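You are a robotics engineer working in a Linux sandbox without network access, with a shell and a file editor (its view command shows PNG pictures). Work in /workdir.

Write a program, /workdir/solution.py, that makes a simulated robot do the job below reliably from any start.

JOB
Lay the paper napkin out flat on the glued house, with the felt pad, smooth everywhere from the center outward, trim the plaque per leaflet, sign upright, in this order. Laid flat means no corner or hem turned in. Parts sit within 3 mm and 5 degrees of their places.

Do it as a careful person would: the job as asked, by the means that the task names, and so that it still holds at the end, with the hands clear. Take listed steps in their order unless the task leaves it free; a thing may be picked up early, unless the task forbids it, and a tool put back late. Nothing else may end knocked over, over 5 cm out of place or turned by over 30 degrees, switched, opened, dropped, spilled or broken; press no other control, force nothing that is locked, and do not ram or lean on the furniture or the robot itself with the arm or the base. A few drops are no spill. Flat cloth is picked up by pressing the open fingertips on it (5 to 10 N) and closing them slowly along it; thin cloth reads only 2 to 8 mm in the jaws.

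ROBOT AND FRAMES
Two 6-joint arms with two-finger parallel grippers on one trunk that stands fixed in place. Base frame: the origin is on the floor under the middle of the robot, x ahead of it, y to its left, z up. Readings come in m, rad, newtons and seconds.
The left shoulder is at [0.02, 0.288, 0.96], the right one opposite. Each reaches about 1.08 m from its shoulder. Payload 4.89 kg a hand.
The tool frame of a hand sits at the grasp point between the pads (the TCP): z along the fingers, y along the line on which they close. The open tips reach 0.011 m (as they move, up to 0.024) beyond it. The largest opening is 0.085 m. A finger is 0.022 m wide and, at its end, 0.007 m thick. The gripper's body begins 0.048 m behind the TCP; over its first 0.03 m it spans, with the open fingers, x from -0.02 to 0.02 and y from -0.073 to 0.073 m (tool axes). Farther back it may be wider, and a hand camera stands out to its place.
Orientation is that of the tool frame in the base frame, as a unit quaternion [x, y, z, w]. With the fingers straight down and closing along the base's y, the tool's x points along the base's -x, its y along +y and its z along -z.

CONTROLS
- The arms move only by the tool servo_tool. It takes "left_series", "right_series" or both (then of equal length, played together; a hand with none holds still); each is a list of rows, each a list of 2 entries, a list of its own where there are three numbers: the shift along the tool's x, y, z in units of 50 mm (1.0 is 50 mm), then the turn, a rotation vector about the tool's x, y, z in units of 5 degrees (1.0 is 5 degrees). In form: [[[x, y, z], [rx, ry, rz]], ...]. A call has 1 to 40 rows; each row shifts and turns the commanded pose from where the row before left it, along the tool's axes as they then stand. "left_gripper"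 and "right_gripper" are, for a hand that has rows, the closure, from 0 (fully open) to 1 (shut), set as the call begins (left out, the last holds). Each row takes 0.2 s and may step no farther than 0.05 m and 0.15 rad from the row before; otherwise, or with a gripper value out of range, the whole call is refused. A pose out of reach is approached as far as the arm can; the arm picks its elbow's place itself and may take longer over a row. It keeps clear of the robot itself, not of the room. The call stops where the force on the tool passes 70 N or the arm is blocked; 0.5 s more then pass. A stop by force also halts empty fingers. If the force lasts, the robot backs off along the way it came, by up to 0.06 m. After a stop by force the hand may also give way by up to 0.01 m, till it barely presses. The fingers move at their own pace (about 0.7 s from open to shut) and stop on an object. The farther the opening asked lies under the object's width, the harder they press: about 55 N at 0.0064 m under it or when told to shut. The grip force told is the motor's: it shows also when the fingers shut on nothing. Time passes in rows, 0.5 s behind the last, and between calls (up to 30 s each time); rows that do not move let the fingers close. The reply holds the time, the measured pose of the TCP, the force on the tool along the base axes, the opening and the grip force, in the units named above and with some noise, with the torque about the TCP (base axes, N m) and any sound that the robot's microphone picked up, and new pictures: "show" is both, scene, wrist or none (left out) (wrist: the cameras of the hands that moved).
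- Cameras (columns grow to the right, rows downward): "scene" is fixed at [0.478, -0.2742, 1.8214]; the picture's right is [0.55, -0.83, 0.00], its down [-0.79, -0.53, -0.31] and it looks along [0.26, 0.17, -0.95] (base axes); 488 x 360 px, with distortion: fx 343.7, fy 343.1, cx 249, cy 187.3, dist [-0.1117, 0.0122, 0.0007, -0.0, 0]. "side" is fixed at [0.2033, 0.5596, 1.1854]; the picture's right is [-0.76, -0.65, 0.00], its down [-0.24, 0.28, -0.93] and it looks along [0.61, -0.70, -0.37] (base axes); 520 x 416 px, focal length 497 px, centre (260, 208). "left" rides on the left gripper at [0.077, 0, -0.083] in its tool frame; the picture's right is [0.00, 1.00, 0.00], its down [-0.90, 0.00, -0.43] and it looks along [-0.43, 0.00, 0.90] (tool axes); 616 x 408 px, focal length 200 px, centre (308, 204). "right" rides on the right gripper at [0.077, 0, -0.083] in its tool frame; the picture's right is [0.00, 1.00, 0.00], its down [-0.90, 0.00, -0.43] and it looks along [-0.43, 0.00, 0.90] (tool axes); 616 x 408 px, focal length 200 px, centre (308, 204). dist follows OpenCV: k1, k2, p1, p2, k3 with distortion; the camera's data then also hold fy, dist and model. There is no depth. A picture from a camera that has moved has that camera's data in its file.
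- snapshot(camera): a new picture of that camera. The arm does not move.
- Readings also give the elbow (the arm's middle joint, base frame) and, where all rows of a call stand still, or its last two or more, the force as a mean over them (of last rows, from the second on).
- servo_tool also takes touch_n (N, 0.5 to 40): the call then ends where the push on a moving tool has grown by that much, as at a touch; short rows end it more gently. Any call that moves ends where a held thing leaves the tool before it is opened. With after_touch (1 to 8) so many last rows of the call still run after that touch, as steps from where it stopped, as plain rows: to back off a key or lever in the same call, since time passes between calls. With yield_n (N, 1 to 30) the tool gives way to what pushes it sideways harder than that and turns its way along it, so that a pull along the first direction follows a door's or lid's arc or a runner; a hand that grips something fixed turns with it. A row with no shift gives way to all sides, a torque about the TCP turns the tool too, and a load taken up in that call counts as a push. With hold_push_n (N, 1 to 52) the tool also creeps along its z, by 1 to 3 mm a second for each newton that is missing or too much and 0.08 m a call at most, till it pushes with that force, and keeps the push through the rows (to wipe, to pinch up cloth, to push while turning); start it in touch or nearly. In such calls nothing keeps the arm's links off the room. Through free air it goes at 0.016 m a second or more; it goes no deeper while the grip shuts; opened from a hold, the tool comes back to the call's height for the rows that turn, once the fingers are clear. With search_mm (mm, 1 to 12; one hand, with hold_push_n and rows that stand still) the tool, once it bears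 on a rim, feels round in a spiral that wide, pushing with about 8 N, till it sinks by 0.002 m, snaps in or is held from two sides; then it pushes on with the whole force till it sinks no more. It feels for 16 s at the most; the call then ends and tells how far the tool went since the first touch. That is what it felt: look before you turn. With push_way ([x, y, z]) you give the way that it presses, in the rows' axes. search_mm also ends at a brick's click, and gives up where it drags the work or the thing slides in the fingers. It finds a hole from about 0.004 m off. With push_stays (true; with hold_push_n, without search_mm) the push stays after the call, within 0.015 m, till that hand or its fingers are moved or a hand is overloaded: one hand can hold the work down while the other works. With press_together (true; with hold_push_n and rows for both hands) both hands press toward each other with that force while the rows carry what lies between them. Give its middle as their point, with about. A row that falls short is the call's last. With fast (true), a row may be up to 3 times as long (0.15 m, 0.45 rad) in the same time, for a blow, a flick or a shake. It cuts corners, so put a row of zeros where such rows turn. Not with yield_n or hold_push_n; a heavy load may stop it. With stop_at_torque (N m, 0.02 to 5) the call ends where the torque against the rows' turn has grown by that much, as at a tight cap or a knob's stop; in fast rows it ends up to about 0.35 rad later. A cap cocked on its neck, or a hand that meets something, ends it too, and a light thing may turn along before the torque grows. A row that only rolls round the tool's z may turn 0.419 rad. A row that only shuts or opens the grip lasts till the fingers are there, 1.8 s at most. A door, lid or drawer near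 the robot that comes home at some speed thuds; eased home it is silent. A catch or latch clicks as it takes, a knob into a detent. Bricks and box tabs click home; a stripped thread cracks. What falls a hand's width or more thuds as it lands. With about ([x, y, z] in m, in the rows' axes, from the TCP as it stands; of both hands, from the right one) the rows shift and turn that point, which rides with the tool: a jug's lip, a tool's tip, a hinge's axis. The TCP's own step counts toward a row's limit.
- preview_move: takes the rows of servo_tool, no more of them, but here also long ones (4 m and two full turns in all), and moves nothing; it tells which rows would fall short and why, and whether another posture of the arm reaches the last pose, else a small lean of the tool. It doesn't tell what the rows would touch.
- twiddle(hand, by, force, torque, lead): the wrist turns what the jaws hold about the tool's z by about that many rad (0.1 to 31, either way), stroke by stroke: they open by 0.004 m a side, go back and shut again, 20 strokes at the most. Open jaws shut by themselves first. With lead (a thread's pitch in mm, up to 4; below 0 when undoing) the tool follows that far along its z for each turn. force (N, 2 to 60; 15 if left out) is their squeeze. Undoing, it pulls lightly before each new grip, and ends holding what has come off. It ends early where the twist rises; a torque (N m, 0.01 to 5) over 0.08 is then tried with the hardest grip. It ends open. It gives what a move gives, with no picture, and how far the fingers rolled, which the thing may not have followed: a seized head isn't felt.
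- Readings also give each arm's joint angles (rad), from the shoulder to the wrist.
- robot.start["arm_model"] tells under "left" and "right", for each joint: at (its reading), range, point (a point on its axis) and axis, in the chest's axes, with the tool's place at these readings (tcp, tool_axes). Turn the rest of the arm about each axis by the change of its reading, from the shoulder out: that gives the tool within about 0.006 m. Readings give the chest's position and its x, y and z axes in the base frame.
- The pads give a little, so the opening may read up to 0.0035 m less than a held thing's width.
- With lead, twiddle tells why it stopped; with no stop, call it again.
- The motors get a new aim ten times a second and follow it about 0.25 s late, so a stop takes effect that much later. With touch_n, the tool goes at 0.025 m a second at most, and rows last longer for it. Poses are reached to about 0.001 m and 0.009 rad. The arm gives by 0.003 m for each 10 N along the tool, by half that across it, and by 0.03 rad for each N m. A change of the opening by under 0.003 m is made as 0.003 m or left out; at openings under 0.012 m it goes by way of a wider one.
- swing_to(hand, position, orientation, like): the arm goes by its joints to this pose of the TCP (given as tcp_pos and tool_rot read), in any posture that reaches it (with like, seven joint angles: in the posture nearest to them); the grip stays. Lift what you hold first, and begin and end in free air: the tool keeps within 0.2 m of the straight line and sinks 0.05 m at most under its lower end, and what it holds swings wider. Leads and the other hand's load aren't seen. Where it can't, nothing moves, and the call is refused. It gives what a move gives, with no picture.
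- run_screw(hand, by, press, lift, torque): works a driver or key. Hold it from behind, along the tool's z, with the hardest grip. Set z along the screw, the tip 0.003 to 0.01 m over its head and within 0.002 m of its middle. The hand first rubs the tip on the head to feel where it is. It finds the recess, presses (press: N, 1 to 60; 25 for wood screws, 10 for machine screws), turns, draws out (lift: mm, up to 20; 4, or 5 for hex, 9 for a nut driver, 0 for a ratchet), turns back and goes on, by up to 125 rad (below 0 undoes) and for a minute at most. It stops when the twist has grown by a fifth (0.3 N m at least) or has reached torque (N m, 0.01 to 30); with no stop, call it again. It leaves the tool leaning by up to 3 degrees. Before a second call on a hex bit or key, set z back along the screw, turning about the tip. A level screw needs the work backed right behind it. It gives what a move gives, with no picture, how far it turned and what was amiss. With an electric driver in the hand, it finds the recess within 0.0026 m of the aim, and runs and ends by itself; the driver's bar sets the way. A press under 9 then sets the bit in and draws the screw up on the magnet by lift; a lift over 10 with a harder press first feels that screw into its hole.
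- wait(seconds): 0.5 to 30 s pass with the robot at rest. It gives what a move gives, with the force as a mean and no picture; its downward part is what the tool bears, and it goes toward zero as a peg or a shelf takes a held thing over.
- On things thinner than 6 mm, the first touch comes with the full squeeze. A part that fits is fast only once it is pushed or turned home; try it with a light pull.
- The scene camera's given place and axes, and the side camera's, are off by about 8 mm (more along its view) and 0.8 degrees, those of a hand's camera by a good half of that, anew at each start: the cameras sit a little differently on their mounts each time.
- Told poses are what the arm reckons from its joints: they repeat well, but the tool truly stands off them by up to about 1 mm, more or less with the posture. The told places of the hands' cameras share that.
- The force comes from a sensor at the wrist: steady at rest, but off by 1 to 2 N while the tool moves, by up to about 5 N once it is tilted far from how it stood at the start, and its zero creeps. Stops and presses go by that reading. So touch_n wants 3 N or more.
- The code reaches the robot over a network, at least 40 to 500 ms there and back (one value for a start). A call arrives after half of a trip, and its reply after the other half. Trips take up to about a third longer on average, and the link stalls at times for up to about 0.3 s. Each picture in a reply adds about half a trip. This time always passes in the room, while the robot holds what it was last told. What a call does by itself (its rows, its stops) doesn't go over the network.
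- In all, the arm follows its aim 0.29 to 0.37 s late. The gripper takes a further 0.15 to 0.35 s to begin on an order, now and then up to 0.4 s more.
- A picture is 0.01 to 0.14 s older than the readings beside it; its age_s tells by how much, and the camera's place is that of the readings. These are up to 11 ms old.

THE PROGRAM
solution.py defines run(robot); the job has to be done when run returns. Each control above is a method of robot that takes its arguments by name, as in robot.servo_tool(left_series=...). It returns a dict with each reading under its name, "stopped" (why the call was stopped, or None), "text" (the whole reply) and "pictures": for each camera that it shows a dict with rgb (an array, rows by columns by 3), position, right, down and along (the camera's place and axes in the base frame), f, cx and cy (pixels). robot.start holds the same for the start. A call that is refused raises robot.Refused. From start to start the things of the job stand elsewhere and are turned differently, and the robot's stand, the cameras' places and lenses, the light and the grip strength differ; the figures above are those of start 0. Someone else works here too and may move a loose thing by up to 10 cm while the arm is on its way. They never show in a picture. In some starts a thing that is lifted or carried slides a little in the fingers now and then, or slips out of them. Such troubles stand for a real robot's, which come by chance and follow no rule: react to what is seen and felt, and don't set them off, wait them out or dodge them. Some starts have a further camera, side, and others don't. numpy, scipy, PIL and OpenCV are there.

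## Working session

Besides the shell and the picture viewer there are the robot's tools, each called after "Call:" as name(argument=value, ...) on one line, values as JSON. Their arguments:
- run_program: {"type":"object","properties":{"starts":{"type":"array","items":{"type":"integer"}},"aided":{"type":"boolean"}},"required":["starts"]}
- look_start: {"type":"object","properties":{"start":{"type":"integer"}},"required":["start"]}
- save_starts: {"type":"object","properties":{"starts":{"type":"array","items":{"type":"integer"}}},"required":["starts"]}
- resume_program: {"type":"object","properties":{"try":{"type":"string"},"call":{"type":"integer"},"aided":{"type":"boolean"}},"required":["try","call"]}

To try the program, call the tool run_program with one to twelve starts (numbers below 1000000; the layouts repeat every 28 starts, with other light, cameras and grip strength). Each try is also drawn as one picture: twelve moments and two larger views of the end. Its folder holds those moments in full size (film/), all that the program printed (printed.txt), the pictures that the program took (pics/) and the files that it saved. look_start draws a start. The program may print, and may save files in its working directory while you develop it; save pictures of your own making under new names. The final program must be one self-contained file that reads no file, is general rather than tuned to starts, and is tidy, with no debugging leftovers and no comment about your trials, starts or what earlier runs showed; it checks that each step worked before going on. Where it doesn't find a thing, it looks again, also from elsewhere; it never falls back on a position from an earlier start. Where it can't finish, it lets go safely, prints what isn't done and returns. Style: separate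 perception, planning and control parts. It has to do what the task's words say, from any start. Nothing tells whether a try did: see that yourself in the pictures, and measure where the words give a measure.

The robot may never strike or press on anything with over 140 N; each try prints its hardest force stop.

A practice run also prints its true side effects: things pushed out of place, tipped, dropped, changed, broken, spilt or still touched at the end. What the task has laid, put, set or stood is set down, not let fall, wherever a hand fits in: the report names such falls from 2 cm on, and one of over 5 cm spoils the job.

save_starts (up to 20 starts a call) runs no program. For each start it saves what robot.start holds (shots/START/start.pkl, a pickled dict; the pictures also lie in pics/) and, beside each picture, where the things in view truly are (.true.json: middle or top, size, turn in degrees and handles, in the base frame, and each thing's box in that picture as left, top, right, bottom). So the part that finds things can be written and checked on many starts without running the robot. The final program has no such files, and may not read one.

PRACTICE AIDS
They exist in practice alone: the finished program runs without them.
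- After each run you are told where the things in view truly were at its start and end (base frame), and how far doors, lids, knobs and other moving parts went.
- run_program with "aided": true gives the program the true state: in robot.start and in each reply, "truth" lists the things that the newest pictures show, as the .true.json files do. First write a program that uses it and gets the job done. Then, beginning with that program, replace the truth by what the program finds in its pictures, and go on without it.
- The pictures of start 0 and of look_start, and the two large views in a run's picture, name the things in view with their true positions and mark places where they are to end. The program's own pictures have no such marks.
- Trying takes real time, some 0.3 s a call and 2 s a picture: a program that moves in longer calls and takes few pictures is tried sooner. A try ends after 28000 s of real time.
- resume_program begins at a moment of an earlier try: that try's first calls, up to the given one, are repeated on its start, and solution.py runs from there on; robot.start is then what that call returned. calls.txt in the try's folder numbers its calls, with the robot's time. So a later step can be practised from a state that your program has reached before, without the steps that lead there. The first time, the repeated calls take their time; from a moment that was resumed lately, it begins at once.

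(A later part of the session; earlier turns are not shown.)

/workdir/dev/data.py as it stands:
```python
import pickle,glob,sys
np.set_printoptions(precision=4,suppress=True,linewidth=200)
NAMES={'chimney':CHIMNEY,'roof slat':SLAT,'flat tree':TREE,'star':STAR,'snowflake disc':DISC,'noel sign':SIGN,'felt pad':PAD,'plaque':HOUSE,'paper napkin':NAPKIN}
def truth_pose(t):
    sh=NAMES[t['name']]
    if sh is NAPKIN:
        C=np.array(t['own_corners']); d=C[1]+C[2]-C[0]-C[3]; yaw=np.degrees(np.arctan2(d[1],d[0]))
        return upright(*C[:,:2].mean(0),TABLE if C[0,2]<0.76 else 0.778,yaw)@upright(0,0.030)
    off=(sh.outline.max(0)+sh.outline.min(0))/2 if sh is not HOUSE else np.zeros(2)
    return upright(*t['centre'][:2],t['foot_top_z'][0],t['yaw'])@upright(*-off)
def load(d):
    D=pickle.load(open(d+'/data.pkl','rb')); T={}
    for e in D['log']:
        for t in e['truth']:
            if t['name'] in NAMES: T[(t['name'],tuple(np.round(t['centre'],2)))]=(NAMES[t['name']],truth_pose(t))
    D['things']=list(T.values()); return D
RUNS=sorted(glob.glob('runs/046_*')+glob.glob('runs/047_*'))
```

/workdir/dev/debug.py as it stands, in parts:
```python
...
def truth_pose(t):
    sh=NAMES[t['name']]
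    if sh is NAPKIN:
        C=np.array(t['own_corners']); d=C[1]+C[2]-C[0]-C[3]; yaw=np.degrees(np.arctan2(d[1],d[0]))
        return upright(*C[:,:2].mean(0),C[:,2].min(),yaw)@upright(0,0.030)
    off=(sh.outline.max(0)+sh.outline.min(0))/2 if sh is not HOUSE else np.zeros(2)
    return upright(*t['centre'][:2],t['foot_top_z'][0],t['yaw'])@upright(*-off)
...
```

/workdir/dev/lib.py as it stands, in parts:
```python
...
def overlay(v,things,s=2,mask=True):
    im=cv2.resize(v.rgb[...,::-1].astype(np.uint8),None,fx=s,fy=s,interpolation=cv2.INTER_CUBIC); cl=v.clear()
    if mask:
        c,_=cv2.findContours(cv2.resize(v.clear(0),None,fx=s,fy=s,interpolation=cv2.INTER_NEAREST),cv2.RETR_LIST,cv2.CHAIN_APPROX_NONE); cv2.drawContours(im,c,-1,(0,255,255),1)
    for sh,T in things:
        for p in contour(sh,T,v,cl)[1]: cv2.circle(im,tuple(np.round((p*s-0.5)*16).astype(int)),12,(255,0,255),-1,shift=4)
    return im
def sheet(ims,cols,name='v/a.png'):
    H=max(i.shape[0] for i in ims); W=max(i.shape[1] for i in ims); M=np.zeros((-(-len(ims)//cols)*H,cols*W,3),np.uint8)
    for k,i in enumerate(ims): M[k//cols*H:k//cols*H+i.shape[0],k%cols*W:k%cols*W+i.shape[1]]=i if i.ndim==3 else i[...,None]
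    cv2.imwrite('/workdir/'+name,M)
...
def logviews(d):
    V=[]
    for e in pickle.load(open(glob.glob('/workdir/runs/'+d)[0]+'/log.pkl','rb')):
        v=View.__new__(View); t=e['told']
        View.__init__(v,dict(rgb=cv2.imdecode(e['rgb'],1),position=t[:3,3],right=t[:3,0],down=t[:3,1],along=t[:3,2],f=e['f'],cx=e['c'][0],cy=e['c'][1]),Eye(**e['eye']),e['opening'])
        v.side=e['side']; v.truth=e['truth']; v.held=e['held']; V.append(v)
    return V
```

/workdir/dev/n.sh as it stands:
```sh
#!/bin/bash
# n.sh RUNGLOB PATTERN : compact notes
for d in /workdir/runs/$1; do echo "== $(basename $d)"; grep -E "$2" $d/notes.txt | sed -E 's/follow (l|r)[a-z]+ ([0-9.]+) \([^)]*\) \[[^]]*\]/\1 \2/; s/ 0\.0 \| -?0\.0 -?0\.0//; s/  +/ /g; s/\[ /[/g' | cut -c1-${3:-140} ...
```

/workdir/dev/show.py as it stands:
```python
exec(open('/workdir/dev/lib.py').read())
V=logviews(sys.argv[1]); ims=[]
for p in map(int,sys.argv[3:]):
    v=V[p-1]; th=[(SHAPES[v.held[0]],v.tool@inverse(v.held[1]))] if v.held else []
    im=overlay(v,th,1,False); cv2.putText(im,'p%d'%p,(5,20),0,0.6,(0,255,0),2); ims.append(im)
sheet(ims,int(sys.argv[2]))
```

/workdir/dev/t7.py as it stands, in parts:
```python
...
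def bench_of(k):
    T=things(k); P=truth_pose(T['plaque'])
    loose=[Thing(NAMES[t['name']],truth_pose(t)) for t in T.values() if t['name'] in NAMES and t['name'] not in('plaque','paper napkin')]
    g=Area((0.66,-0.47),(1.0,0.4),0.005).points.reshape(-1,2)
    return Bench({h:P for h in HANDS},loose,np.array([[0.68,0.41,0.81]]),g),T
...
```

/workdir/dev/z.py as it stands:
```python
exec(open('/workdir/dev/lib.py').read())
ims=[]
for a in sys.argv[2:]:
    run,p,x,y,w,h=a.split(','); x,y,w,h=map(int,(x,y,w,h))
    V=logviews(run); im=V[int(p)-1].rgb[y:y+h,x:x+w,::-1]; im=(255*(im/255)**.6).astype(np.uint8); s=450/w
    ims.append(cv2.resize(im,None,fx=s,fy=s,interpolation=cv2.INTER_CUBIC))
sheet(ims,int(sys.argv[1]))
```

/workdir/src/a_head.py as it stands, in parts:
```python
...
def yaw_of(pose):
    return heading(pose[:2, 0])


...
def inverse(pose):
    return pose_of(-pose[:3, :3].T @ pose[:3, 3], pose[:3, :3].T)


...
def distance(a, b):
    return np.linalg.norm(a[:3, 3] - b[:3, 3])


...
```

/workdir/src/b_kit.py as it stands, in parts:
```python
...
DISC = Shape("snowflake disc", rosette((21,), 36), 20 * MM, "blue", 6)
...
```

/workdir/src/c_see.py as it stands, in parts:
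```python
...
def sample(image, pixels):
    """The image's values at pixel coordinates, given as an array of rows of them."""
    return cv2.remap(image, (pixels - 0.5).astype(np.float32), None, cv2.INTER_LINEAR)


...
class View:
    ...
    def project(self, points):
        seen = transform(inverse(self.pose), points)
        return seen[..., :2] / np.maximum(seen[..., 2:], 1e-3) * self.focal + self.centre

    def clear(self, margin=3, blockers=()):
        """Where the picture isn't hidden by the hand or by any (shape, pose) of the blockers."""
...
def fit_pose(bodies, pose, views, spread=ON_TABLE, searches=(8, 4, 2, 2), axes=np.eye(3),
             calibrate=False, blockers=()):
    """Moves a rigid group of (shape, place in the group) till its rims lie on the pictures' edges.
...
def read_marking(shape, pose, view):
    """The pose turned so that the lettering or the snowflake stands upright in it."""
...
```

```bash
cd /workdir; cp -r src src_old_0900; cat > dev/final.sh <<'E'
#!/bin/bash
# final.sh : the self-contained build without the notes
cd /workdir && cat src/[a-y]_*.py | grep -vE '^\s*note\(' > solution.py && python3 -c "import solution" && ! grep -nE 'note\(|truth|peek|brief\(' solution.py && echo final built: $(wc -l < solution.py) lines
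E
chmod +x dev/final.sh; dev/final.sh; cat dev/t7.py | head -40; dev/n.sh '075_*' 'SLIP|TROUBLE|THUD' 150; cat runs/075_start84/printed.txt | tail -20
```

```text
final built: 1933 lines
exec(open('dev/lib.py').read())
sys.path.insert(0,'tools'); from truth import things
S=load(RUNS[0])['start']; K={h:Kinematics(S['arm_model'][h],np.array(S['chest position'])) for h in HANDS}
def bench_of(k):
    T=things(k); P=truth_pose(T['plaque'])
    loose=[Thing(NAMES[t['name']],truth_pose(t)) for t in T.values() if t['name'] in NAMES and t['name'] not in('plaque','paper napkin')]
    g=Area((0.66,-0.47),(1.0,0.4),0.005).points.reshape(-1,2)
    return Bench({h:P for h in HANDS},loose,np.array([[0.68,0.41,0.81]]),g),T
if __name__=='__main__':
  for k in range(28):
    B,T=bench_of(k); pl=Planner(B,K); out=[]; t=time.time()
    for sh,place in PLACES:
        aims=aims_at(sh,B.plaque['left']@place)
        c,g,p=min((pl.transfer(th,aims) for th in B.loose if th.shape is sh),key=lambda o:o[0])
        s=''
        if c>3.5:
            th=[th for th in B.loose if th.shape is sh][0]
            c2,g2,p2=pl.transfer(th,pl.stopovers(th,aims)); s='(via %.1f)'%c2
            g=g or g2
        out.append('%s%s%+d %.1f%s'%(sh.name[:2],g.side[0].upper(),round(np.degrees(np.arcsin(-g.tool[2,0]))),c,s) if g else 'NONE '+sh.name)
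        B.loose.remove(g.thing if g else th); B.fitted.append((sh,place))
    print(k,' | '.join(out),'%.1fs'%(time.time()-t))
== 075_start105
 820 p74 SLIP the snowflake disc slipped from the left hand
== 075_start106
1187 p102 TROUBLE the sign doesn't go into its place
== 075_start109
 964 p55 TROUBLE the felt pad could not be taken
== 075_start110
 660 p43 SLIP the chimney slipped from the right hand
 773 p64 TROUBLE the chimney could not be taken
== 075_start84
 680 p50 SLIP the roof slat slipped from the right hand
 784 p79 TROUBLE the roof slat was not found
== 075_start86
== 075_start87
 740 p59 TROUBLE the chimney doesn't go into its place
== 075_start91
== 075_start93
 872 p87 TROUBLE the roof slat was not found
== 075_start94
== 075_start97
 681 p56 SLIP the roof slat slipped from the right hand
1399 p245 TROUBLE the roof slat could not be taken
== 075_start99
the roof slat slipped from the right hand; trying again
Stopped: the roof slat was not found. Not done: fitting the roof slat, fitting the roof slat, fitting the tree, fitting the tree, fitting the snowflake disc, fitting the star, fitting the sign.
```

```bash
cd /workdir; dev/n.sh '075_start84' '^ (6[5-9]|70)[0-9] ' 170 | head -24; dev/n.sh '075_start110' '^ (6[3-8])[0-9] ' 170 | head -20;  dev/n.sh '075_start93' '^ (7[0-9])[0-9] ' 150 | head -30; python3 - <<'E'
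exec(open('dev/lib.py').read())
ims=[]
for r,p in(('075_start84',51),('075_start110',44),('075_start97',57),('075_start93',60)):
    V=logviews(r); v=V[p-1]; ims.append(overlay(v,[],1,False)); 
    print(r,[(t['name'],np.round(t['centre'],3).tolist(),t['yaw'],t.get('tilt')) for t in v.truth if t.get('tilt')])
sheet(ims,2)
E
```

```text
== 075_start84
 651 p45 press {} [0.2 0.6 6.5] rot0.4 F[-2.9 -0.6 10.5] 
 654 p45 STOP stopped in row 8 (right hand): it sank and bears again, or is held from two sides; the commanded pose is now the measured one
 654 p45 press {'search_mm': 4} [-0.2 0.4 -0.2] rot0.3 F[0. 0. 0.9] 
 662 p46 r 0.62 nap d[-0.5 -2.6] rot-1 L[0 0 -6 -2] z[0 0 5 3] top7 open1.0
 662 p46 FITTED chimney 0.84 (-0.1 -0.1 -0.5) [0.3 -0.3 0.0 yaw1.0 tilt0]
 665 p47 again roof slat None [('0.91', '[-0.4 1.3 0.0 yaw0.0 tilt0]'), ('0.05', '[80.5 116.2 0.0 yaw-112.8 tilt0]')]
 665 p47 fetch roof slat right Grip(x=35, y=0, yaw=0, width=14, tips=22.5, cost=1.1666666666666667) lean -0 cost 1.3 
 669 p48 there roof slat 0.95 (-0.0 0.0 -0.0) [-0.4 1.3 0.0 yaw0.0 tilt0]
 672 p49 there roof slat 0.95 (-0.1 0.1 0.1) [-0.4 1.4 0.0 yaw0.1 tilt0]
 675 p49 grip 0.014 43.1 [0.2 -0.3 -0.4] rot0.5 F[0. 0.5 -0.2] 
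 676 p50 held roof slat 0.79 0.83 (1.9 -0.6 -0.0 | 0.0 -0.0 -0.6) (1.0 -0.3 -0.9 | 0.1 0.9 -0.8)
 676 p50 true [-0.3 1.9 -0.6 yaw-0.5 tilt0]
 680 p50 STOP stopped in row 7 (right hand): the held thing left the tool; the commanded pose is now the measured one
 680 p50 SLIP the roof slat slipped from the right hand
 687 p51 again roof slat None [('0.63', '[8.9 -0.1 0.0 yaw-0.0 tilt90]'), ('0.27', '[6.3 38.4 0.0 yaw-0.0 tilt90]')]
 689 p52 again roof slat None [('0.31', '[-9.2 -1.3 0.0 yaw0.0 tilt90]')]
 689 p52 again roof slat 0 []
 689 p52 again roof slat 1 [('0.04', '[119.3 213.7 38.0 yaw-94.6 tilt90]')]
 708 p58 again roof slat None [('0.36', '[2.0 -2.9 0.0 yaw-0.1 tilt90]'), ('0.04', '[314.5 -132.8 0.0 yaw150.7 tilt0]')]
 708 p58 again roof slat 0 []
 708 p58 again roof slat 1 [('0.14', '[118.4 240.0 38.0 yaw79.9 tilt90]')]
== 075_start110
 636 p39 l 0.59 nap d[2.9 -2.4] rot-0 L[0 1 -6 -2] z[0 0 2 2] top4 open1.0
 636 p39 PRINT 0.71 flaw 0.48 (3.0 -2.7 -0.7)
 645 p40 again chimney None [('0.66', '[-0.6 1.7 0.0 yaw-0.2 tilt0]'), ('0.30', '[14.6 -14.8 0.0 yaw179.9 tilt0]')]
 645 p40 fetch chimney right Grip(x=0, y=10.5, yaw=90, width=22, tips=8, cost=0.0) lean 8 cost 0.7 
 647 p41 there chimney 0.96 (0.2 -0.6 -0.2) [-1.2 2.0 0.0 yaw-0.3 tilt0]
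 651 p42 there chimney 0.96 (-0.1 0.4 0.0) [-0.8 1.7 0.0 yaw-0.3 tilt0]
 654 p42 grip 0.022 33.7 [-1.6 -0.3 -0.4] rot0.3 F[-0.3 0.4 0.9] 
 656 p43 held chimney 0.96 0.99 (-0.2 0.9 -0.1 | -0.0 -0.0 0.7) (-0.1 4.2 -3.5 | 2.1 -0.2 0.7)
 656 p43 true [-0.2 1.5 0.1 yaw0.4 tilt0]
 660 p43 STOP stopped in row 7 (right hand): the held thing left the tool; the commanded pose is now the measured one
 660 p43 SLIP the chimney slipped from the right hand
 666 p44 again chimney None [('0.32', '[0.2 0.1 0.0 yaw-8.6 tilt90]')]
 666 p44 again chimney 0 []
 666 p44 again chimney 1 []
 687 p50 again chimney None [('0.44', '[-1.0 -1.8 0.0 yaw-8.9 tilt90]')]
== 075_start93
 707 p51 r 0.72 nap d[2.8 2.3] rot-1 L[-2 -2 -20 -2] z[1 9 6 5] top9 open0.96
 707 p51 FITTED chimney 0.92 (-0.9 -1.1 -0.5) [-0.0 -0.5 0.0 yaw1.0 tilt0]
 716 p52 again roof slat None [('0.86', '[-0.9 -0.3 0.0 yaw-0.2 tilt0]'), ('0.43', '[9.9 -8.6 0.0 yaw-180.0 tilt0]')]
 716 p52 fetch roof slat left Grip(x=35, y=0, yaw=0, width=14, tips=22.5, cost=1.1666666666666667) lean -0 cost 1.2 
 719 p53 there roof slat 0.94 (0.1 0.3 0.2) [-0.9 -0.6 0.0 yaw0.0 tilt0]
 722 p54 there roof slat 0.90 (0.2 -0.4 0.1) [-1.2 -0.2 0.0 yaw0.1 tilt0]
 724 p54 grip 0.0141 31.5 [0.8 -0.5 -0.5] rot0.5 F[0.1 0.3 -0.3] 
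 726 p55 held roof slat 0.85 0.89 (-0.4 0.9 -0.0 | 0.0 -0.0 -0.3) (-1.1 0.9 -1.0 | -0.1 -0.0 -0.2)
 726 p55 true [-0.6 -0.9 -0.3 yaw-0.2 tilt0]
 732 p56 held roof slat 0.79 0.82 (0.1 0.1 -0.0 | -0.0 -0.0 -0.1) (0.1 -0.1 -0.0 | -0.1 -0.9 0.0)
 732 p56 true [-0.9 -0.1 0.2 yaw-0.4 tilt0]
 732 p56 near 0.64 (0.3 0.1 0.0)
 742 p56 touch [-0.3 0.7 0.2] rot0.2 F[1.6 1. 0.2] 
 745 p56 press {} [-0.2 0.7 -0.2] rot0.2 F[-0.4 3.6 12.6] 
 753 p57 l 0.72 nap d[2.5 2. ] rot-2 L[-2 -3 -21 -2] z[1 9 8 5] top9 open0.96
 753 p57 FITTED roof slat 0.69 (0.2 0.1 -0.1) [0.9 -0.2 0.0 yaw0.0 tilt0]
 761 p58 again roof slat None [('0.58', '[-1.3 1.7 0.0 yaw-0.0 tilt0]'), ('0.21', '[-19.6 -96.7 -18.0 yaw-132.3 tilt0]')]
 761 p58 fetch roof slat right Grip(x=0, y=0, yaw=0, width=14, tips=22.5, cost=0.0) lean -0 cost 0.0 
 763 p59 there roof slat 0.89 (-0.4 0.4 -0.2) [-1.2 1.1 0.0 yaw-0.2 tilt0]
 766 p60 there roof slat 0.90 (-0.0 -0.3 -0.0) [-1.1 1.4 0.0 yaw-0.2 tilt0]
 769 p60 grip 0.0141 32.0 [-0. -0.3 0.9] rot0.5 F[-1.3 -0.1 1.1] 
 771 p61 held roof slat 0.80 0.88 (-0.4 -0.7 -0.0 | -0.0 -0.0 -0.4) (-1.4 -1.0 -3.8 | -0.1 0.2 0.1)
 771 p61 true [-1.8 1.2 0.4 yaw-0.6 tilt1]
 778 p62 held roof slat 0.67 0.72 (-0.9 -0.6 -0.0 | -0.0 -0.0 0.6) (-0.1 -0.5 -0.3 | 0.2 -2.7 0.5)
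 778 p62 true [-0.5 2.3 0.8 yaw-0.1 tilt1]
 778 p62 near 0.37 (-0.2 -1.5 0.1)
 788 p62 touch [-0.1 -0.2 0.3] rot0.3 F[-0.4 0.2 1.1] 
 790 p62 press {} [0. -0.2 0.1] rot0.2 F[-3.3 -1.4 10.4] 
 798 p63 r 0.69 nap d[2.5 2. ] rot-2 L[-2 -3 -21 -2] z[1 9 8 5] top9 open0.97
075_start84 [('roof slat', [0.633, -0.26, 0.747], -86.0, 90)]
075_start110 [('chimney', [0.817, -0.333, 0.751], 53.0, 90)]
075_start97 [('roof slat', [0.947, -0.339, 0.747], 136.0, 90)]
075_start93 []
```

View /workdir/v/a.png

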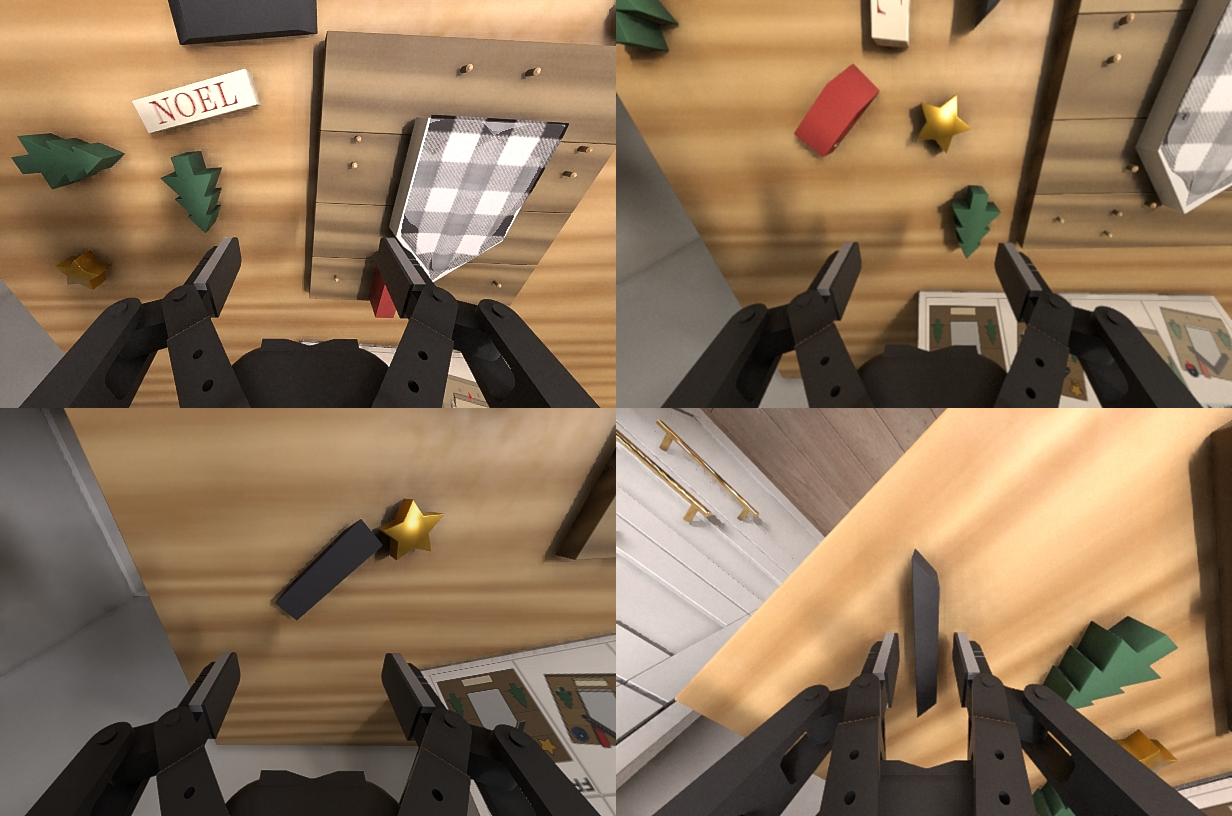

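```bash
cd /workdir; dev/n.sh '075_start93' '^ (79|8[0-9])[0-9] ' 150 | head -12; dev/n.sh '075_start109' '.' 150 | tail -32; python3 dev/show.py 075_start93 2 63 64
```

```text
== 075_start93
 790 p62 press {} [0. -0.2 0.1] rot0.2 F[-3.3 -1.4 10.4] 
 798 p63 r 0.69 nap d[2.5 2. ] rot-2 L[-2 -3 -21 -2] z[1 9 8 5] top9 open0.97
 798 p63 FITTED roof slat 0.72 (-4.9 1.9 -0.1) [0.2 -0.3 0.0 yaw0.0 tilt0]
 800 p64 r 0.69 nap d[2.5 2. ] rot-2 L[-2 -3 -21 -2] z[1 9 8 5] top9 open0.97
 800 p64 FITTED roof slat 0.64 (-4.9 2.3 -0.6) [0.2 -0.3 0.0 yaw0.0 tilt0]
 802 p65 again roof slat None []
 802 p65 again roof slat 0 [('0.63', '[-1.4 1.1 0.0 yaw-0.0 tilt0]'), ('0.34', '[-1.5 2.7 0.0 yaw0.0 tilt0]')]
 804 p66 again roof slat None []
 804 p66 again roof slat 0 [('0.53', '[-0.5 1.3 0.0 yaw-0.1 tilt0]'), ('0.28', '[-11.7 16.6 0.0 yaw0.4 tilt0]')]
 806 p67 again roof slat None []
 806 p67 again roof slat 0 [('0.38', '[-17.1 21.2 0.0 yaw179.7 tilt0]'), ('0.32', '[-2.3 2.0 0.0 yaw-0.2 tilt0]')]
 826 p46 gentle 27.60 0.0287 4.3
 835 p47 again felt pad None [('0.95', '[0.1 -1.1 0.0 yaw-0.0 tilt0]')]
 835 p47 fetch felt pad left Grip(x=0, y=0, yaw=0, width=28, tips=5.1, cost=0.0) lean -0 cost 0.0 
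 837 p48 there felt pad 0.94 (-0.1 -0.2 0.3) [-0.0 -1.3 0.0 yaw0.3 tilt0]
 842 p49 there felt pad 0.76 (-0.3 -0.1 0.0) [-0.3 -1.4 0.0 yaw0.3 tilt0]
 846 p49 gentle 27.20 0.0284 5.3
 850 p49 gentle 27.28 0.0287 3.9
 855 p49 gentle 27.36 0.0287 3.6
 860 p49 gentle 27.44 0.0287 4.2
 865 p49 gentle 27.52 0.0287 3.8
 870 p49 gentle 27.60 0.0287 4.4
 879 p50 again felt pad None [('0.95', '[-0.0 -1.5 0.0 yaw-0.1 tilt0]')]
 879 p50 fetch felt pad left Grip(x=0, y=0, yaw=0, width=28, tips=5.1, cost=0.0) lean -0 cost 0.0 
 881 p51 there felt pad 0.90 (-0.2 0.0 0.7) [-0.2 -1.4 0.0 yaw0.6 tilt0]
 886 p52 there felt pad 0.80 (0.3 0.1 -0.4) [0.1 -1.3 0.0 yaw0.2 tilt0]
 890 p52 gentle 27.20 0.0284 5.3
 894 p52 gentle 27.28 0.0287 4.9
 899 p52 gentle 27.36 0.0287 4.2
 904 p52 gentle 27.44 0.0287 4.3
 909 p52 gentle 27.52 0.0287 4.1
 914 p52 gentle 27.60 0.0287 4.1
 923 p53 again felt pad None [('0.96', '[-0.2 -1.2 0.0 yaw-0.0 tilt0]')]
 923 p53 fetch felt pad left Grip(x=0, y=0, yaw=0, width=28, tips=5.1, cost=0.0) lean -0 cost 0.0 
 925 p54 there felt pad 0.89 (-0.4 -0.0 0.7) [-0.6 -1.2 0.0 yaw0.7 tilt0]
 930 p55 there felt pad 0.79 (0.0 0.2 0.2) [-0.5 -1.0 0.0 yaw0.9 tilt0]
 934 p55 gentle 27.20 0.0284 5.4
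 938 p55 gentle 27.28 0.0284 4.1
 943 p55 gentle 27.36 0.0284 4.2
 948 p55 gentle 27.44 0.0284 3.9
 952 p55 gentle 27.52 0.0284 3.4
 957 p55 gentle 27.60 0.0284 4.2
 964 p55 TROUBLE the felt pad could not be taken
```

View /workdir/v/a.png

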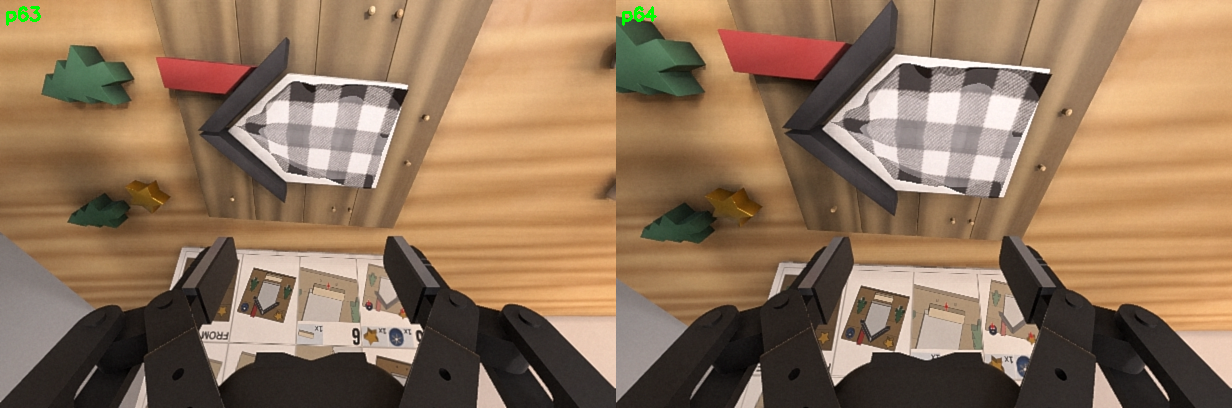

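```bash
cd /workdir; for r in 075_start109 075_start105 075_start91 075_start87; do dev/n.sh $r 'gentle|grip 0.02[78]|calib' 100 | head -12; done; python3 - <<'E'
exec(open('dev/t7.py').read().split("if __name__")[0])
for k in range(28):
    B,T=bench_of(k); N=truth_pose(T['paper napkin']); print('%d:%.0f/%.0f'%(k,yaw_of(B.plaque['left']),yaw_of(N)),end=' ')
E
```

```text
== 075_start109
 40 p11 calib left 0.75 [-0.2 -1.6 0.0 yaw-0.5 tilt0]
 68 p16 calib right 0.65 [-1.4 0.3 0.0 yaw-0.5 tilt0]
 193 p25 gentle 27.20 0.0281 2.3
 196 p25 grip 0.0281 2.3 [-0.3 -0.2 -0.4] rot0.5 F[-0.5 0.2 2.7] 
 515 p31 gentle 27.20 0.0281 2.0
 518 p31 grip 0.0281 1.9 [0.4 0.3 -0.9] rot0.6 F[0. 0.2 3.5] 
 698 p37 gentle 27.20 0.0292 8.1
 716 p40 gentle 27.20 0.0287 6.2
 720 p40 gentle 27.28 0.0287 7.5
 725 p40 gentle 27.36 0.0287 4.8
 730 p40 gentle 27.44 0.0287 4.5
== 075_start105
 28 p11 calib left 0.77 [-0.6 -0.1 0.0 yaw-0.1 tilt0]
 51 p16 calib right 0.67 [-0.7 1.3 0.0 yaw-0.0 tilt0]
 175 p24 gentle 27.20 0.028 2.2
 177 p24 grip 0.028 2.4 [0.1 0.3 -0.5] rot0.5 F[-1. -0.1 2.7] 
 438 p30 gentle 27.20 0.028 2.7
 441 p30 grip 0.028 2.9 [0.7 -0.2 -0.8] rot0.3 F[-0.6 0. 2.7] 
 570 p36 gentle 27.20 0.028 2.2
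 572 p36 grip 0.028 2.8 [0.4 0.8 -0.6] rot0.2 F[-0.5 -0.7 2.8] 
== 075_start91
 32 p11 calib left 0.79 [-1.6 0.8 0.0 yaw-0.5 tilt0]
 56 p16 calib right 0.69 [0.2 1.5 0.0 yaw-0.5 tilt0]
 178 p26 gentle 27.20 0.0281 3.2
 182 p26 gentle 27.28 0.0281 0.7
 186 p26 gentle 27.20 0.0281 3.1
 189 p26 grip 0.0281 3.9 [0.3 0.2 -0.8] rot0.4 F[-0.8 -0.2 4.2] 
 451 p32 gentle 27.20 0.0281 3.1
 453 p32 grip 0.0281 3.0 [-0.3 -0.1 -0.6] rot0.5 F[-0.9 -0.5 4.3] 
 626 p38 gentle 27.20 0.0281 1.9
 628 p38 grip 0.0281 1.7 [0.5 -0.2 -0.9] rot0.4 F[-1.2 0.3 2.5] 
== 075_start87
 35 p11 calib left 0.68 [-0.4 1.0 0.0 yaw0.4 tilt0]
 61 p16 calib right 0.62 [0.4 1.1 0.0 yaw0.3 tilt0]
 139 p23 gentle 27.20 0.028 0.8
 144 p23 gentle 27.12 0.028 2.8
 146 p23 grip 0.028 2.8 [0.5 -0.1 -0.6] rot0.3 F[-0.2 0.4 4.6] 
 459 p29 gentle 27.20 0.028 2.1
 461 p29 grip 0.028 1.9 [0.4 -0.2 -0.6] rot0.6 F[0.3 -0.2 3.2] 
 602 p35 gentle 27.20 0.028 1.8
 604 p35 grip 0.028 2.1 [-0.2 0.8 -0.6] rot0.3 F[-0.4 0.6 2.9] 
0:-92/-90 1:-95/-90 2:2/-90 3:-89/-90 4:-91/-90 5:-92/-90 6:-91/-90 7:2/-90 8:-90/-90 9:176/-90 10:86/-90 11:-89/-90 12:-94/-90 13:-86/-90 14:-88/-90 15:-90/-90 16:-90/-90 17:-86/-90 18:-92/-90 19:-89/-90 20:-90/-90 21:85/-90 22:-90/-90 23:-85/-90 24:-85/-90 25:-90/-90 26:-88/-90 27:-95/-90 
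```

```bash
cd /workdir; grep -l . runs/*/notes.txt | xargs grep -H -E 'SLIP|left the tool' | sed -E 's/runs\///; s/notes.txt://; s/; the commanded.*//' | cut -c1-120 | head -40; python3 dev/z.py 3 075_start109,47,200,20,220,165 075_start109,48,200,100,220,165 075_start110,44,150,40,160,120
```

```text
049_start5/ 122 p26 STOP stopped in row 5 (left hand): the held thing left the tool
049_start5/ 126 p26 STOP stopped in row 5 (left hand): the held thing left the tool
050_start5/ 122 p26 STOP stopped in row 5 (left hand): the held thing left the tool
050_start5/ 648 p73 STOP stopped in row 5 (left hand): the held thing left the tool
054_start13/  77 p2 STOP stopped in row 2 (left hand): the held thing left the tool
054_start13/ 103 p6 STOP stopped in row 2 (left hand): the held thing left the tool
056_start13/  62 p1 STOP stopped in row 10 (left hand): the held thing left the tool
062_start5/  63 p2 STOP stopped in row 5 (left hand): the held thing left the tool
062_start5/ 133 p4 STOP stopped in row 5 (left hand): the held thing left the tool
065_start10/ 705 p79 STOP stopped in row 3 (right hand): the held thing left the tool
065_start10/ 705 p79 SLIP the roof slat slipped from the right hand
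072_start7/ 557 p2 STOP stopped in row 3 (left hand): the held thing left the tool
075_start105/ 820 p74 STOP stopped in row 7 (left hand): the held thing left the tool
075_start105/ 820 p74 SLIP the snowflake disc slipped from the left hand
075_start110/ 660 p43 STOP stopped in row 7 (right hand): the held thing left the tool
075_start110/ 660 p43 SLIP the chimney slipped from the right hand
075_start84/ 680 p50 STOP stopped in row 7 (right hand): the held thing left the tool
075_start84/ 680 p50 SLIP the roof slat slipped from the right hand
075_start94/ 180 p24 STOP stopped in row 8 (left hand): the held thing left the tool
075_start97/ 681 p56 STOP stopped in row 4 (right hand): the held thing left the tool
075_start97/ 681 p56 SLIP the roof slat slipped from the right hand
077_start0/ 158 p6 STOP stopped in row 4 (right hand): the held thing left the tool
077_start10/ 177 p6 STOP stopped in row 4 (right hand): the held thing left the tool
077_start13/ 144 p6 STOP stopped in row 4 (right hand): the held thing left the tool
077_start15/ 168 p6 STOP stopped in row 4 (right hand): the held thing left the tool
077_start37/ 303 p6 STOP stopped in row 4 (left hand): the held thing left the tool
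077_start7/ 164 p6 STOP stopped in row 4 (right hand): the held thing left the tool
077_start7/ 239 p6 STOP stopped in row 4 (left hand): the held thing left the tool
```

View /workdir/v/a.png

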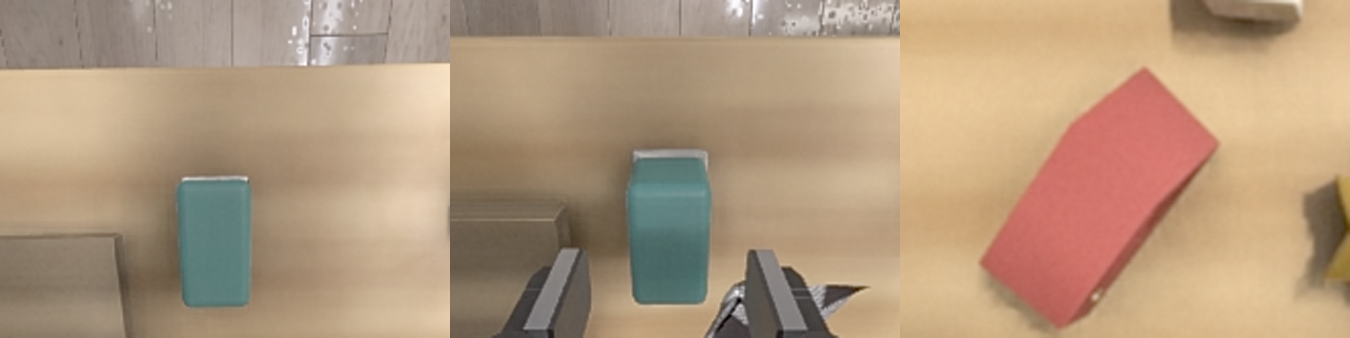

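```bash
cd /workdir; for d in runs/075_start{86,91,94,105,106,99}; do echo == $d; grep -A1 -E 'snowflake' $d/notes.txt | grep -vE '^--|fetch|SLIP' | grep -E 'snowflake|true' | sed -E 's/snowflake disc//; s/\([^)]*\|[^)]*\)//g' | awk '{printf "%s ", $2" "$3; match($0,/yaw[-0-9.]+/); printf "%s; ", substr($0,RSTART,RLENGTH)} END{print ""}'; done; dev/n.sh 075_start86 'tree|touch|press|STOP' 120 | sed -n '14,34p'
```

```text
== runs/075_start86
p77 again yaw-17.6; p78 there yaw-2.6; p79 there yaw-3.7; p80 held ; p80 true yaw-0.5; p81 held ; p81 true yaw-0.6; p83 held ; p83 true yaw-0.8; p85 held ; p85 true yaw-0.5; p87 FITTED yaw-5.0; 
== runs/075_start91
p77 again yaw28.2; p78 there yaw-1.2; p79 there yaw-2.2; p80 held ; p80 true yaw0.2; p81 held ; p81 true yaw-0.5; p83 held ; p83 true yaw-0.2; p85 held ; p85 true yaw0.1; p87 FITTED yaw0.0; 
== runs/075_start94
p75 again yaw23.5; p76 there yaw-0.6; p77 there yaw-0.8; p78 held ; p78 true yaw-0.2; p79 held ; p79 true yaw-0.2; p80 FITTED yaw0.0; 
== runs/075_start105
p71 again yaw21.2; p72 there yaw7.9; p73 there yaw5.3; p74 held ; p74 true yaw0.5; p75 again yaw25.6; p76 again yaw-16.6; p77 there yaw9.7; p78 there yaw21.9; p79 held ; p79 true yaw-0.1; p80 held ; p80 true yaw0.1; p81 FITTED yaw-0.0; p82 FITTED yaw-0.0; p83 again ; p83 again yaw-9.1; p84 there yaw3.6; p85 there yaw4.4; p86 held ; p86 true yaw-0.2; p87 held ; p87 true yaw0.2; p88 FITTED yaw-0.0; 
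== runs/075_start106
p65 again yaw3.3; p66 there yaw-4.0; p67 there yaw-3.2; p68 held ; p68 true yaw-0.6; p69 held ; p69 true yaw0.7; p71 held ; p71 true yaw-0.1; p73 held ; p73 true yaw0.5; p75 FITTED yaw1.0; 
== runs/075_start99
p72 again yaw16.3; p73 there yaw1.5; p74 there yaw0.4; p75 held ; p75 true yaw0.3; p76 held ; p76 true yaw0.2; p77 FITTED yaw1.0; p78 FITTED yaw1.0; 
 836 p65 there tree 0.77 (-0.0 0.1 0.1) [0.9 1.3 0.0 yaw0.3 tilt0]
 840 p66 held tree 0.75 0.74 (0.2 -0.8 -0.2 | 0.0 0.0 0.5) (-0.7 -0.9 -2.5 | 0.1 1.3 0.5)
 848 p67 held tree 0.69 0.78 (-0.1 -0.1 -0.2 | 0.0 0.0 0.0) (-0.6 -0.1 -2.0 | 0.3 0.1 -0.0)
 860 p69 held tree 0.67 0.68 (-0.2 0.9 -0.1 | 0.0 0.1 3.6) (-1.1 1.1 -2.3 | 0.5 2.0 3.4)
 872 p69 touch [-0.1 0. 7.5] rot0.4 F[0.2 -0.7 0.6] 
 874 p69 press {} [-0. 0.5 6.6] rot0.1 F[-4. -1.7 10.7] 
 879 p69 STOP stopped in row 8 (right hand): it sank and bears again, or is held from two sides; the commanded pose is n
 879 p69 press {'search_mm': 4} [-3.2 -0.7 -1.2] rot0.6 F[0.7 -0.1 1.3] 
 890 p70 FITTED tree 0.74 (-0.1 0.9 1.7) [-0.1 -1.2 0.0 yaw-1.0 tilt0]
 894 p71 again tree None [('0.58', '[1.7 1.1 0.0 yaw0.4 tilt0]'), ('0.10', '[-2.8 -15.7 0.0 yaw-8.6 tilt0]')]
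 894 p71 fetch tree right Grip(x=0, y=4, yaw=90, width=38, tips=4, cost=0.0) lean -24 cost 2.2 
 898 p72 there tree 0.73 (-0.3 0.3 -0.1) [1.5 1.4 0.0 yaw0.3 tilt0]
 902 p73 there tree 0.75 (0.0 0.1 0.0) [1.5 1.5 0.0 yaw0.3 tilt0]
 906 p74 held tree 0.79 0.81 (0.8 -2.2 -0.1 | 0.0 0.0 -0.3) (0.6 -3.5 -2.8 | -1.6 0.4 -0.3)
 912 p75 held tree 0.80 0.84 (-0.1 -0.0 -0.1 | 0.0 0.0 -0.1) (0.3 -0.6 -1.6 | -0.3 -0.8 -0.1)
 923 p75 touch [0.1 -0.7 6.9] rot0.3 F[-1.2 -0.2 1.7] 
 925 p75 press {} [0.1 -0.6 6.8] rot0.3 F[-3.6 -4. 11.3] 
 928 p75 STOP stopped in row 8 (right hand): it sank and bears again, or is held from two sides; the commanded pose is n
 928 p75 press {'search_mm': 4} [-0.4 -0.7 -0.2] rot0.7 F[-0.8 0. 2. ] 
 938 p76 FITTED tree 0.61 (0.1 0.1 -0.2) [-1.1 1.2 0.0 yaw0.0 tilt0]
1012 p86 touch [0.7 0.4 6.2] rot0.3 F[0.4 -0.5 1.6] 
```

```bash
cd /workdir; dev/n.sh 075_start86 '.' 130 | awk '$1>=975 && $1<=1045' | cut -c1-130; dev/n.sh '075_*' 'touch|press' 100 | awk '/==/{printf "\n%s ", $2; next} /touch/{printf " | t%s,%s,%s", $4,$5,$6} /search_mm/{printf " s%s,%s,%s", $6,$7,$8} /press \{\}/{printf " p%s", $7}' | tr -d '[]' | cut -c1-330;  python3 dev/z.py 3 075_start86,85,200,100,220,165 075_start86,87,100,100,220,165 075_start86,70,250,0,220,165
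```

```text
 977 p83 held snowflake disc 0.94 0.97 (-0.1 -0.0 -0.1 | 0.0 -0.0 0.2) (-0.4 -1.8 -2.8 | -0.4 0.1 0.0)
 977 p83 true [-0.6 0.9 0.5 yaw-0.8 tilt0]
 977 p83 near 0.20 (1.7 0.8 -0.5)
 982 p84 l 0.53 nap d[3.5 -0.9] rot3 L[-4 0 -9 -1] z[0 1 2 1] top6 open1.0
 988 p85 held snowflake disc 0.93 0.94 (0.1 -0.0 -0.1 | 0.0 -0.0 0.2) (-0.2 -1.7 -2.7 | 0.1 -0.0 -0.0)
 988 p85 true [-1.0 0.7 -0.6 yaw-0.5 tilt0]
 988 p85 near 0.19 (1.5 1.2 -0.8)
 994 p86 l 0.51 nap d[3.5 -0.9] rot3 L[-4 0 -9 -1] z[0 1 2 1] top6 open1.0
1012 p86 touch [0.7 0.4 6.2] rot0.3 F[0.4 -0.5 1.6] 
1014 p86 press {} [-0.1 0.6 -0.6] rot0.3 F[-3.7 1.9 13.4] 
1025 p87 l 0.51 nap d[3.9 -0.7] rot4 L[-4 -1 -9 -1] z[0 1 2 1] top6 open1.0
1025 p87 FITTED snowflake disc 0.87 (-0.5 0.8 2.9) [0.3 -0.2 0.0 yaw-5.0 tilt0]
1034 p88 again star None [('0.48', '[2.0 0.8 0.0 yaw-0.6 tilt0]')]
1034 p88 fetch star right Grip(x=0, y=4, yaw=90, width=49.5, tips=4, cost=0.0) lean -0 cost 0.0 
1036 p89 there star 0.85 (-0.3 0.9 0.8) [1.1 1.1 0.0 yaw0.2 tilt0]
1040 p90 there star 0.89 (0.0 0.1 -0.0) [1.1 1.2 0.0 yaw0.2 tilt0]
1043 p90 grip 0.0491 38.5 [-0.3 0.1 0.1] rot0.4 F[-0.2 0.3 1.1] 
1044 p91 held star 0.90 0.91 (0.6 0.9 -0.1 | 0.0 -0.0 0.4) (1.6 -0.5 -2.4 | -0.2 -0.4 0.5)
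1044 p91 true [1.7 1.0 -0.1 yaw-0.4 tilt0]

075_start105  | t0.5,0.1,0. p-0.1 | t-0.1,-0.6,0.7 p-0.2 | t0.5,-0.1,6.9 p6.6 s-0.5,0.3,-0.3 | t-0.,0.3,7.8 p7.7 s0.2,-2.5,-0.2 | t0.1,0.3,-0.2 p-0.5 | t0.,-0.2,8. p7.8 s-0.9,-0.6,0.6 | t-1.,0.2,6.9 p6.5 s-1.9,-0.4,-0.4 | t-0.1,0.2,6.5 p-0.4 | t0.7,0.2,10.5 p2.7
075_start106  | t-0.8,-0.3,6.4 p-1.3 | t0.5,0.,6.8 p-0.2 | t0.4,-0.,3.8 p-3.2 | t-0.1,0.1,-0.2 p-0.3 | t-0.2,-0.4,-0.1 p-1. | t-0.2,0.7,7.1 p7. s-0.8,1.4,-0.5 | t1.2,-0.1,0.6 p-0.3 | t-0.3,-0.6,7.8 p7.9 s0.1,0.7,-0.2 | t0.3,-0.1,7.8 p7.6 s-1.5,-0.4,-0.5 | t0.2,0.,7.8 p7.7 s-1.5,0.,-0.3
075_start109 
075_start110 
075_start84  | t0.5,0.3,6.7 p6.5 s-0.2,0.4,-0.2
075_start86  | t0.8,-0.1,5.8 p-0.2 | t-0.2,0.4,8. p8. s-0.3,-1.9,-0.1 | t-0.2,0.9,4.5 p-2.3 | t-0.1,0.,7.5 p6.6 s-3.2,-0.7,-1.2 | t0.1,-0.7,6.9 p6.8 s-0.4,-0.7,-0.2 | t0.7,0.4,6.2 p-0.6 | t-0.1,0.3,6.4 p-0.2 | t0.3,0.4,6.2 p-0.4
075_start87 
075_start91  | t0.3,-0.2,7.7 p7.6 s-2.1,-1.6,-0.4 | t0.9,-0.7,5.7 p-0.2 | t-0.3,-0.2,0.5 p-0.4 | t-0.4,0.2,7.6 p6.7 s-6.8,3.8,4.2 | t0.4,-0.4,7.2 p-0.4 | t0.9,-0.1,5.7 p-0.2 | t-0.2,-0.1,7.4 p-0.7 | t0.3,0.2,-0.4 p-1.4
075_start93  | t-0.1,-0.3,7.9 p7.8 s-1.2,-2.,-0.2 | t-0.3,0.7,0.2 p-0.2 | t-0.1,-0.2,0.3 p0.1
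075_start94  | t-0.4,-0.1,7.9 p7.9 s2.4,-3.1,-0.6 | t-0.4,0.1,6.5 p-0.4 | t0.2,0.6,6.9 p-0.7 | t-0.5,0.2,7.5 p7.4 s1.5,-3.1,-0.7 | t-0.,0.5,-0.3 p-0.6 | t0.8,0.5,6.7 p-0.7 | t-0.3,0.4,0.4 p-0.3 | t0.,-0.2,7.9 p7.8 s1.9,-0.9,-0.2
075_start97  | t-0.3,-0.1,10.2 p8.7 s-4.5,2.2,0.2
075_start99  | t0.2,-0.,6.7 p-0.1 | t0.2,-0.2,0.1 p-0.3 | t-0.,-0.2,12.3 p11.8 s3.8,-2.4,3.4 | t0.8,0.1,0. p-0.2 | t0.,-0.4,7.3 p7.2 s1.5,1.2,-0.7 | t-0.1,-0.2,7.7 p7.7 s0.6,2.7,-0.4 | t-0.1,0.2,6.8 p-0.2 | t0.,0.5,7.9 p7.7 s0.3,1.5,-0.3 | t-0.3,0.3,0.3 p-0.2
```

View /workdir/v/a.png

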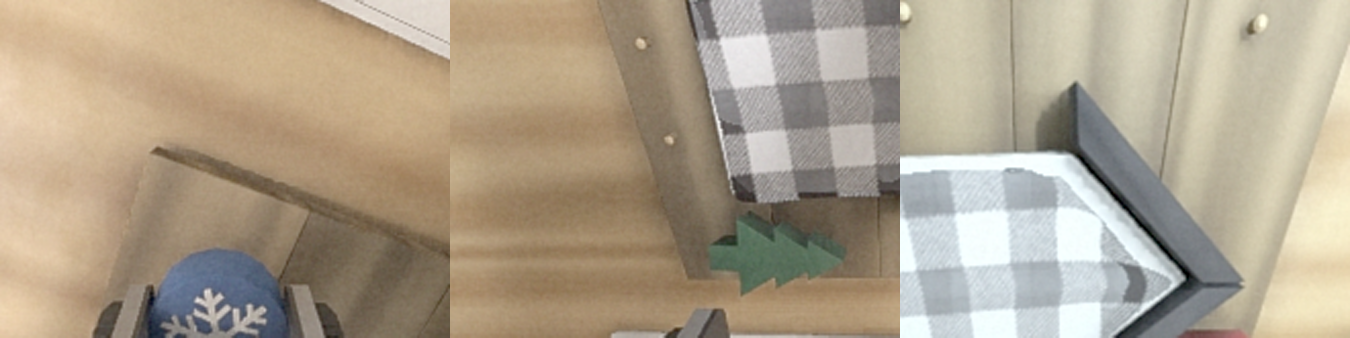

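```bash
cd /workdir; grep -E '^( 99|10[0-2])[0-9] .*follow' runs/075_start86/notes.txt | cut -c1-120; python3 - <<'E'
exec(open('dev/lib.py').read())
V=logviews('075_start86')
for p in (69,70,71,76,87,len(V)):
    print(p,[(t['name'][:9],np.round(t['centre'],4).tolist(),t['foot_top_z'],t['yaw'],t.get('tilt')) for t in V[p-1].truth if 'tree' in t['name'] and 'flat' in t['name'] or 'disc' in t['name'] or t['name']=='plaque'][:4])
for r in (86,91,94,105,106,99):
    V=logviews('075_start%d'%r); out=[]
    for k,v in enumerate(V):
        T=[truth_pose(t) for t in v.truth if t['name']=='snowflake disc']
        if not T or k<20 or v.held: continue
        d=distance(v.pose,T[0])
        if d>0.26 or not sample(v.clear(10),v.project(T[0][None,None,:3,3]))[0,0]: continue
        f=fit_pose([(DISC,np.eye(4))],T[0],[v],searches=(6,4,2,2))
        out.append('%d:%.0f'%(d*1e3,(yaw_of(inverse(T[0])@read_marking(DISC,f.pose,v))+30)%60-30))
    print(r,' '.join(out))
E
```

```text
 994 p86 follow left 0.51 (-0.0 -0.1 0.0 | 0.0 0.0 -0.0) [-0.5 -0.2 0.0 yaw0.1 tilt0] nap d[ 3.5 -0.9] rot3 L[-4  0 -9 -
1025 p87 follow left 0.51 (-0.7 0.2 0.0 | 0.0 0.0 0.2) [-0.1 0.0 0.0 yaw0.3 tilt0] nap d[ 3.9 -0.7] rot4 L[-4 -1 -9 -1] 
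69 [('plaque', [0.84, 0.018, 0.759], [0.74, 0.778], 1.0, 0), ('flat tree', [0.947, -0.029, 0.812], [0.797, 0.826], 5.0, 2), ('flat tree', [0.994, -0.257, 0.753], [0.74, 0.766], -16.0, 0), ('snowflake', [0.621, 0.188, 0.75], [0.74, 0.76], -41.0, 0)]
70 [('plaque', [0.84, 0.018, 0.759], [0.74, 0.778], 1.0, 0), ('flat tree', [0.943, -0.03, 0.771], [0.758, 0.784], 2.0, 0), ('flat tree', [0.994, -0.257, 0.753], [0.74, 0.766], -16.0, 0), ('snowflake', [0.621, 0.188, 0.75], [0.74, 0.76], -41.0, 0)]
71 [('plaque', [0.84, 0.018, 0.759], [0.74, 0.778], 1.0, 0), ('flat tree', [0.943, -0.03, 0.771], [0.758, 0.784], 2.0, 0), ('flat tree', [0.994, -0.257, 0.753], [0.74, 0.766], -16.0, 0), ('snowflake', [0.621, 0.188, 0.75], [0.74, 0.76], -41.0, 0)]
76 [('plaque', [0.84, 0.019, 0.759], [0.74, 0.778], 1.0, 0), ('flat tree', [0.939, -0.041, 0.778], [0.758, 0.799], -1.0, 18), ('flat tree', [0.74, -0.035, 0.771], [0.758, 0.784], 1.0, 0), ('snowflake', [0.621, 0.188, 0.75], [0.74, 0.76], -41.0, 0)]
87 [('plaque', [0.839, 0.019, 0.759], [0.74, 0.778], 1.0, 0), ('flat tree', [0.938, -0.041, 0.778], [0.758, 0.799], -1.0, 18), ('flat tree', [0.739, -0.035, 0.771], [0.758, 0.784], 1.0, 0), ('snowflake', [0.941, 0.119, 0.768], [0.758, 0.778], -174.0, 0)]
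99 [('plaque', [0.839, 0.018, 0.759], [0.74, 0.778], 1.0, 0), ('flat tree', [0.938, -0.041, 0.778], [0.758, 0.799], -1.0, 18), ('flat tree', [0.739, -0.035, 0.771], [0.758, 0.784], 1.0, 0), ('snowflake', [0.941, 0.119, 0.768], [0.758, 0.778], -174.0, 0)]
86 202:-0 160:-0 118:-0 207:-0 163:-0 120:0 218:-0 152:-0 119:-0 202:-0 164:-0 140:-0
91 169:0 129:0 224:0 195:0 161:0 221:0 193:0 160:0 196:0 157:0 130:0
94 212:0 177:-0 141:0 210:0 177:0 142:0 193:0 149:-0 125:-0 253:1 253:-0 252:-0
105 199:0 184:0 149:0 228:1 202:1 168:1 217:0 198:0 166:0 197:0 153:1 131:0 214:0 233:0 159:0 136:-0 258:0 202:0 160:1 135:1 258:0 258:0 259:0
106 249:-0 181:-1 145:1 243:-0 224:-0 194:-0 199:-1 161:-1 134:-0 243:0 244:-0 244:-0
99 232:0 156:0 129:0 249:1 248:-0
```

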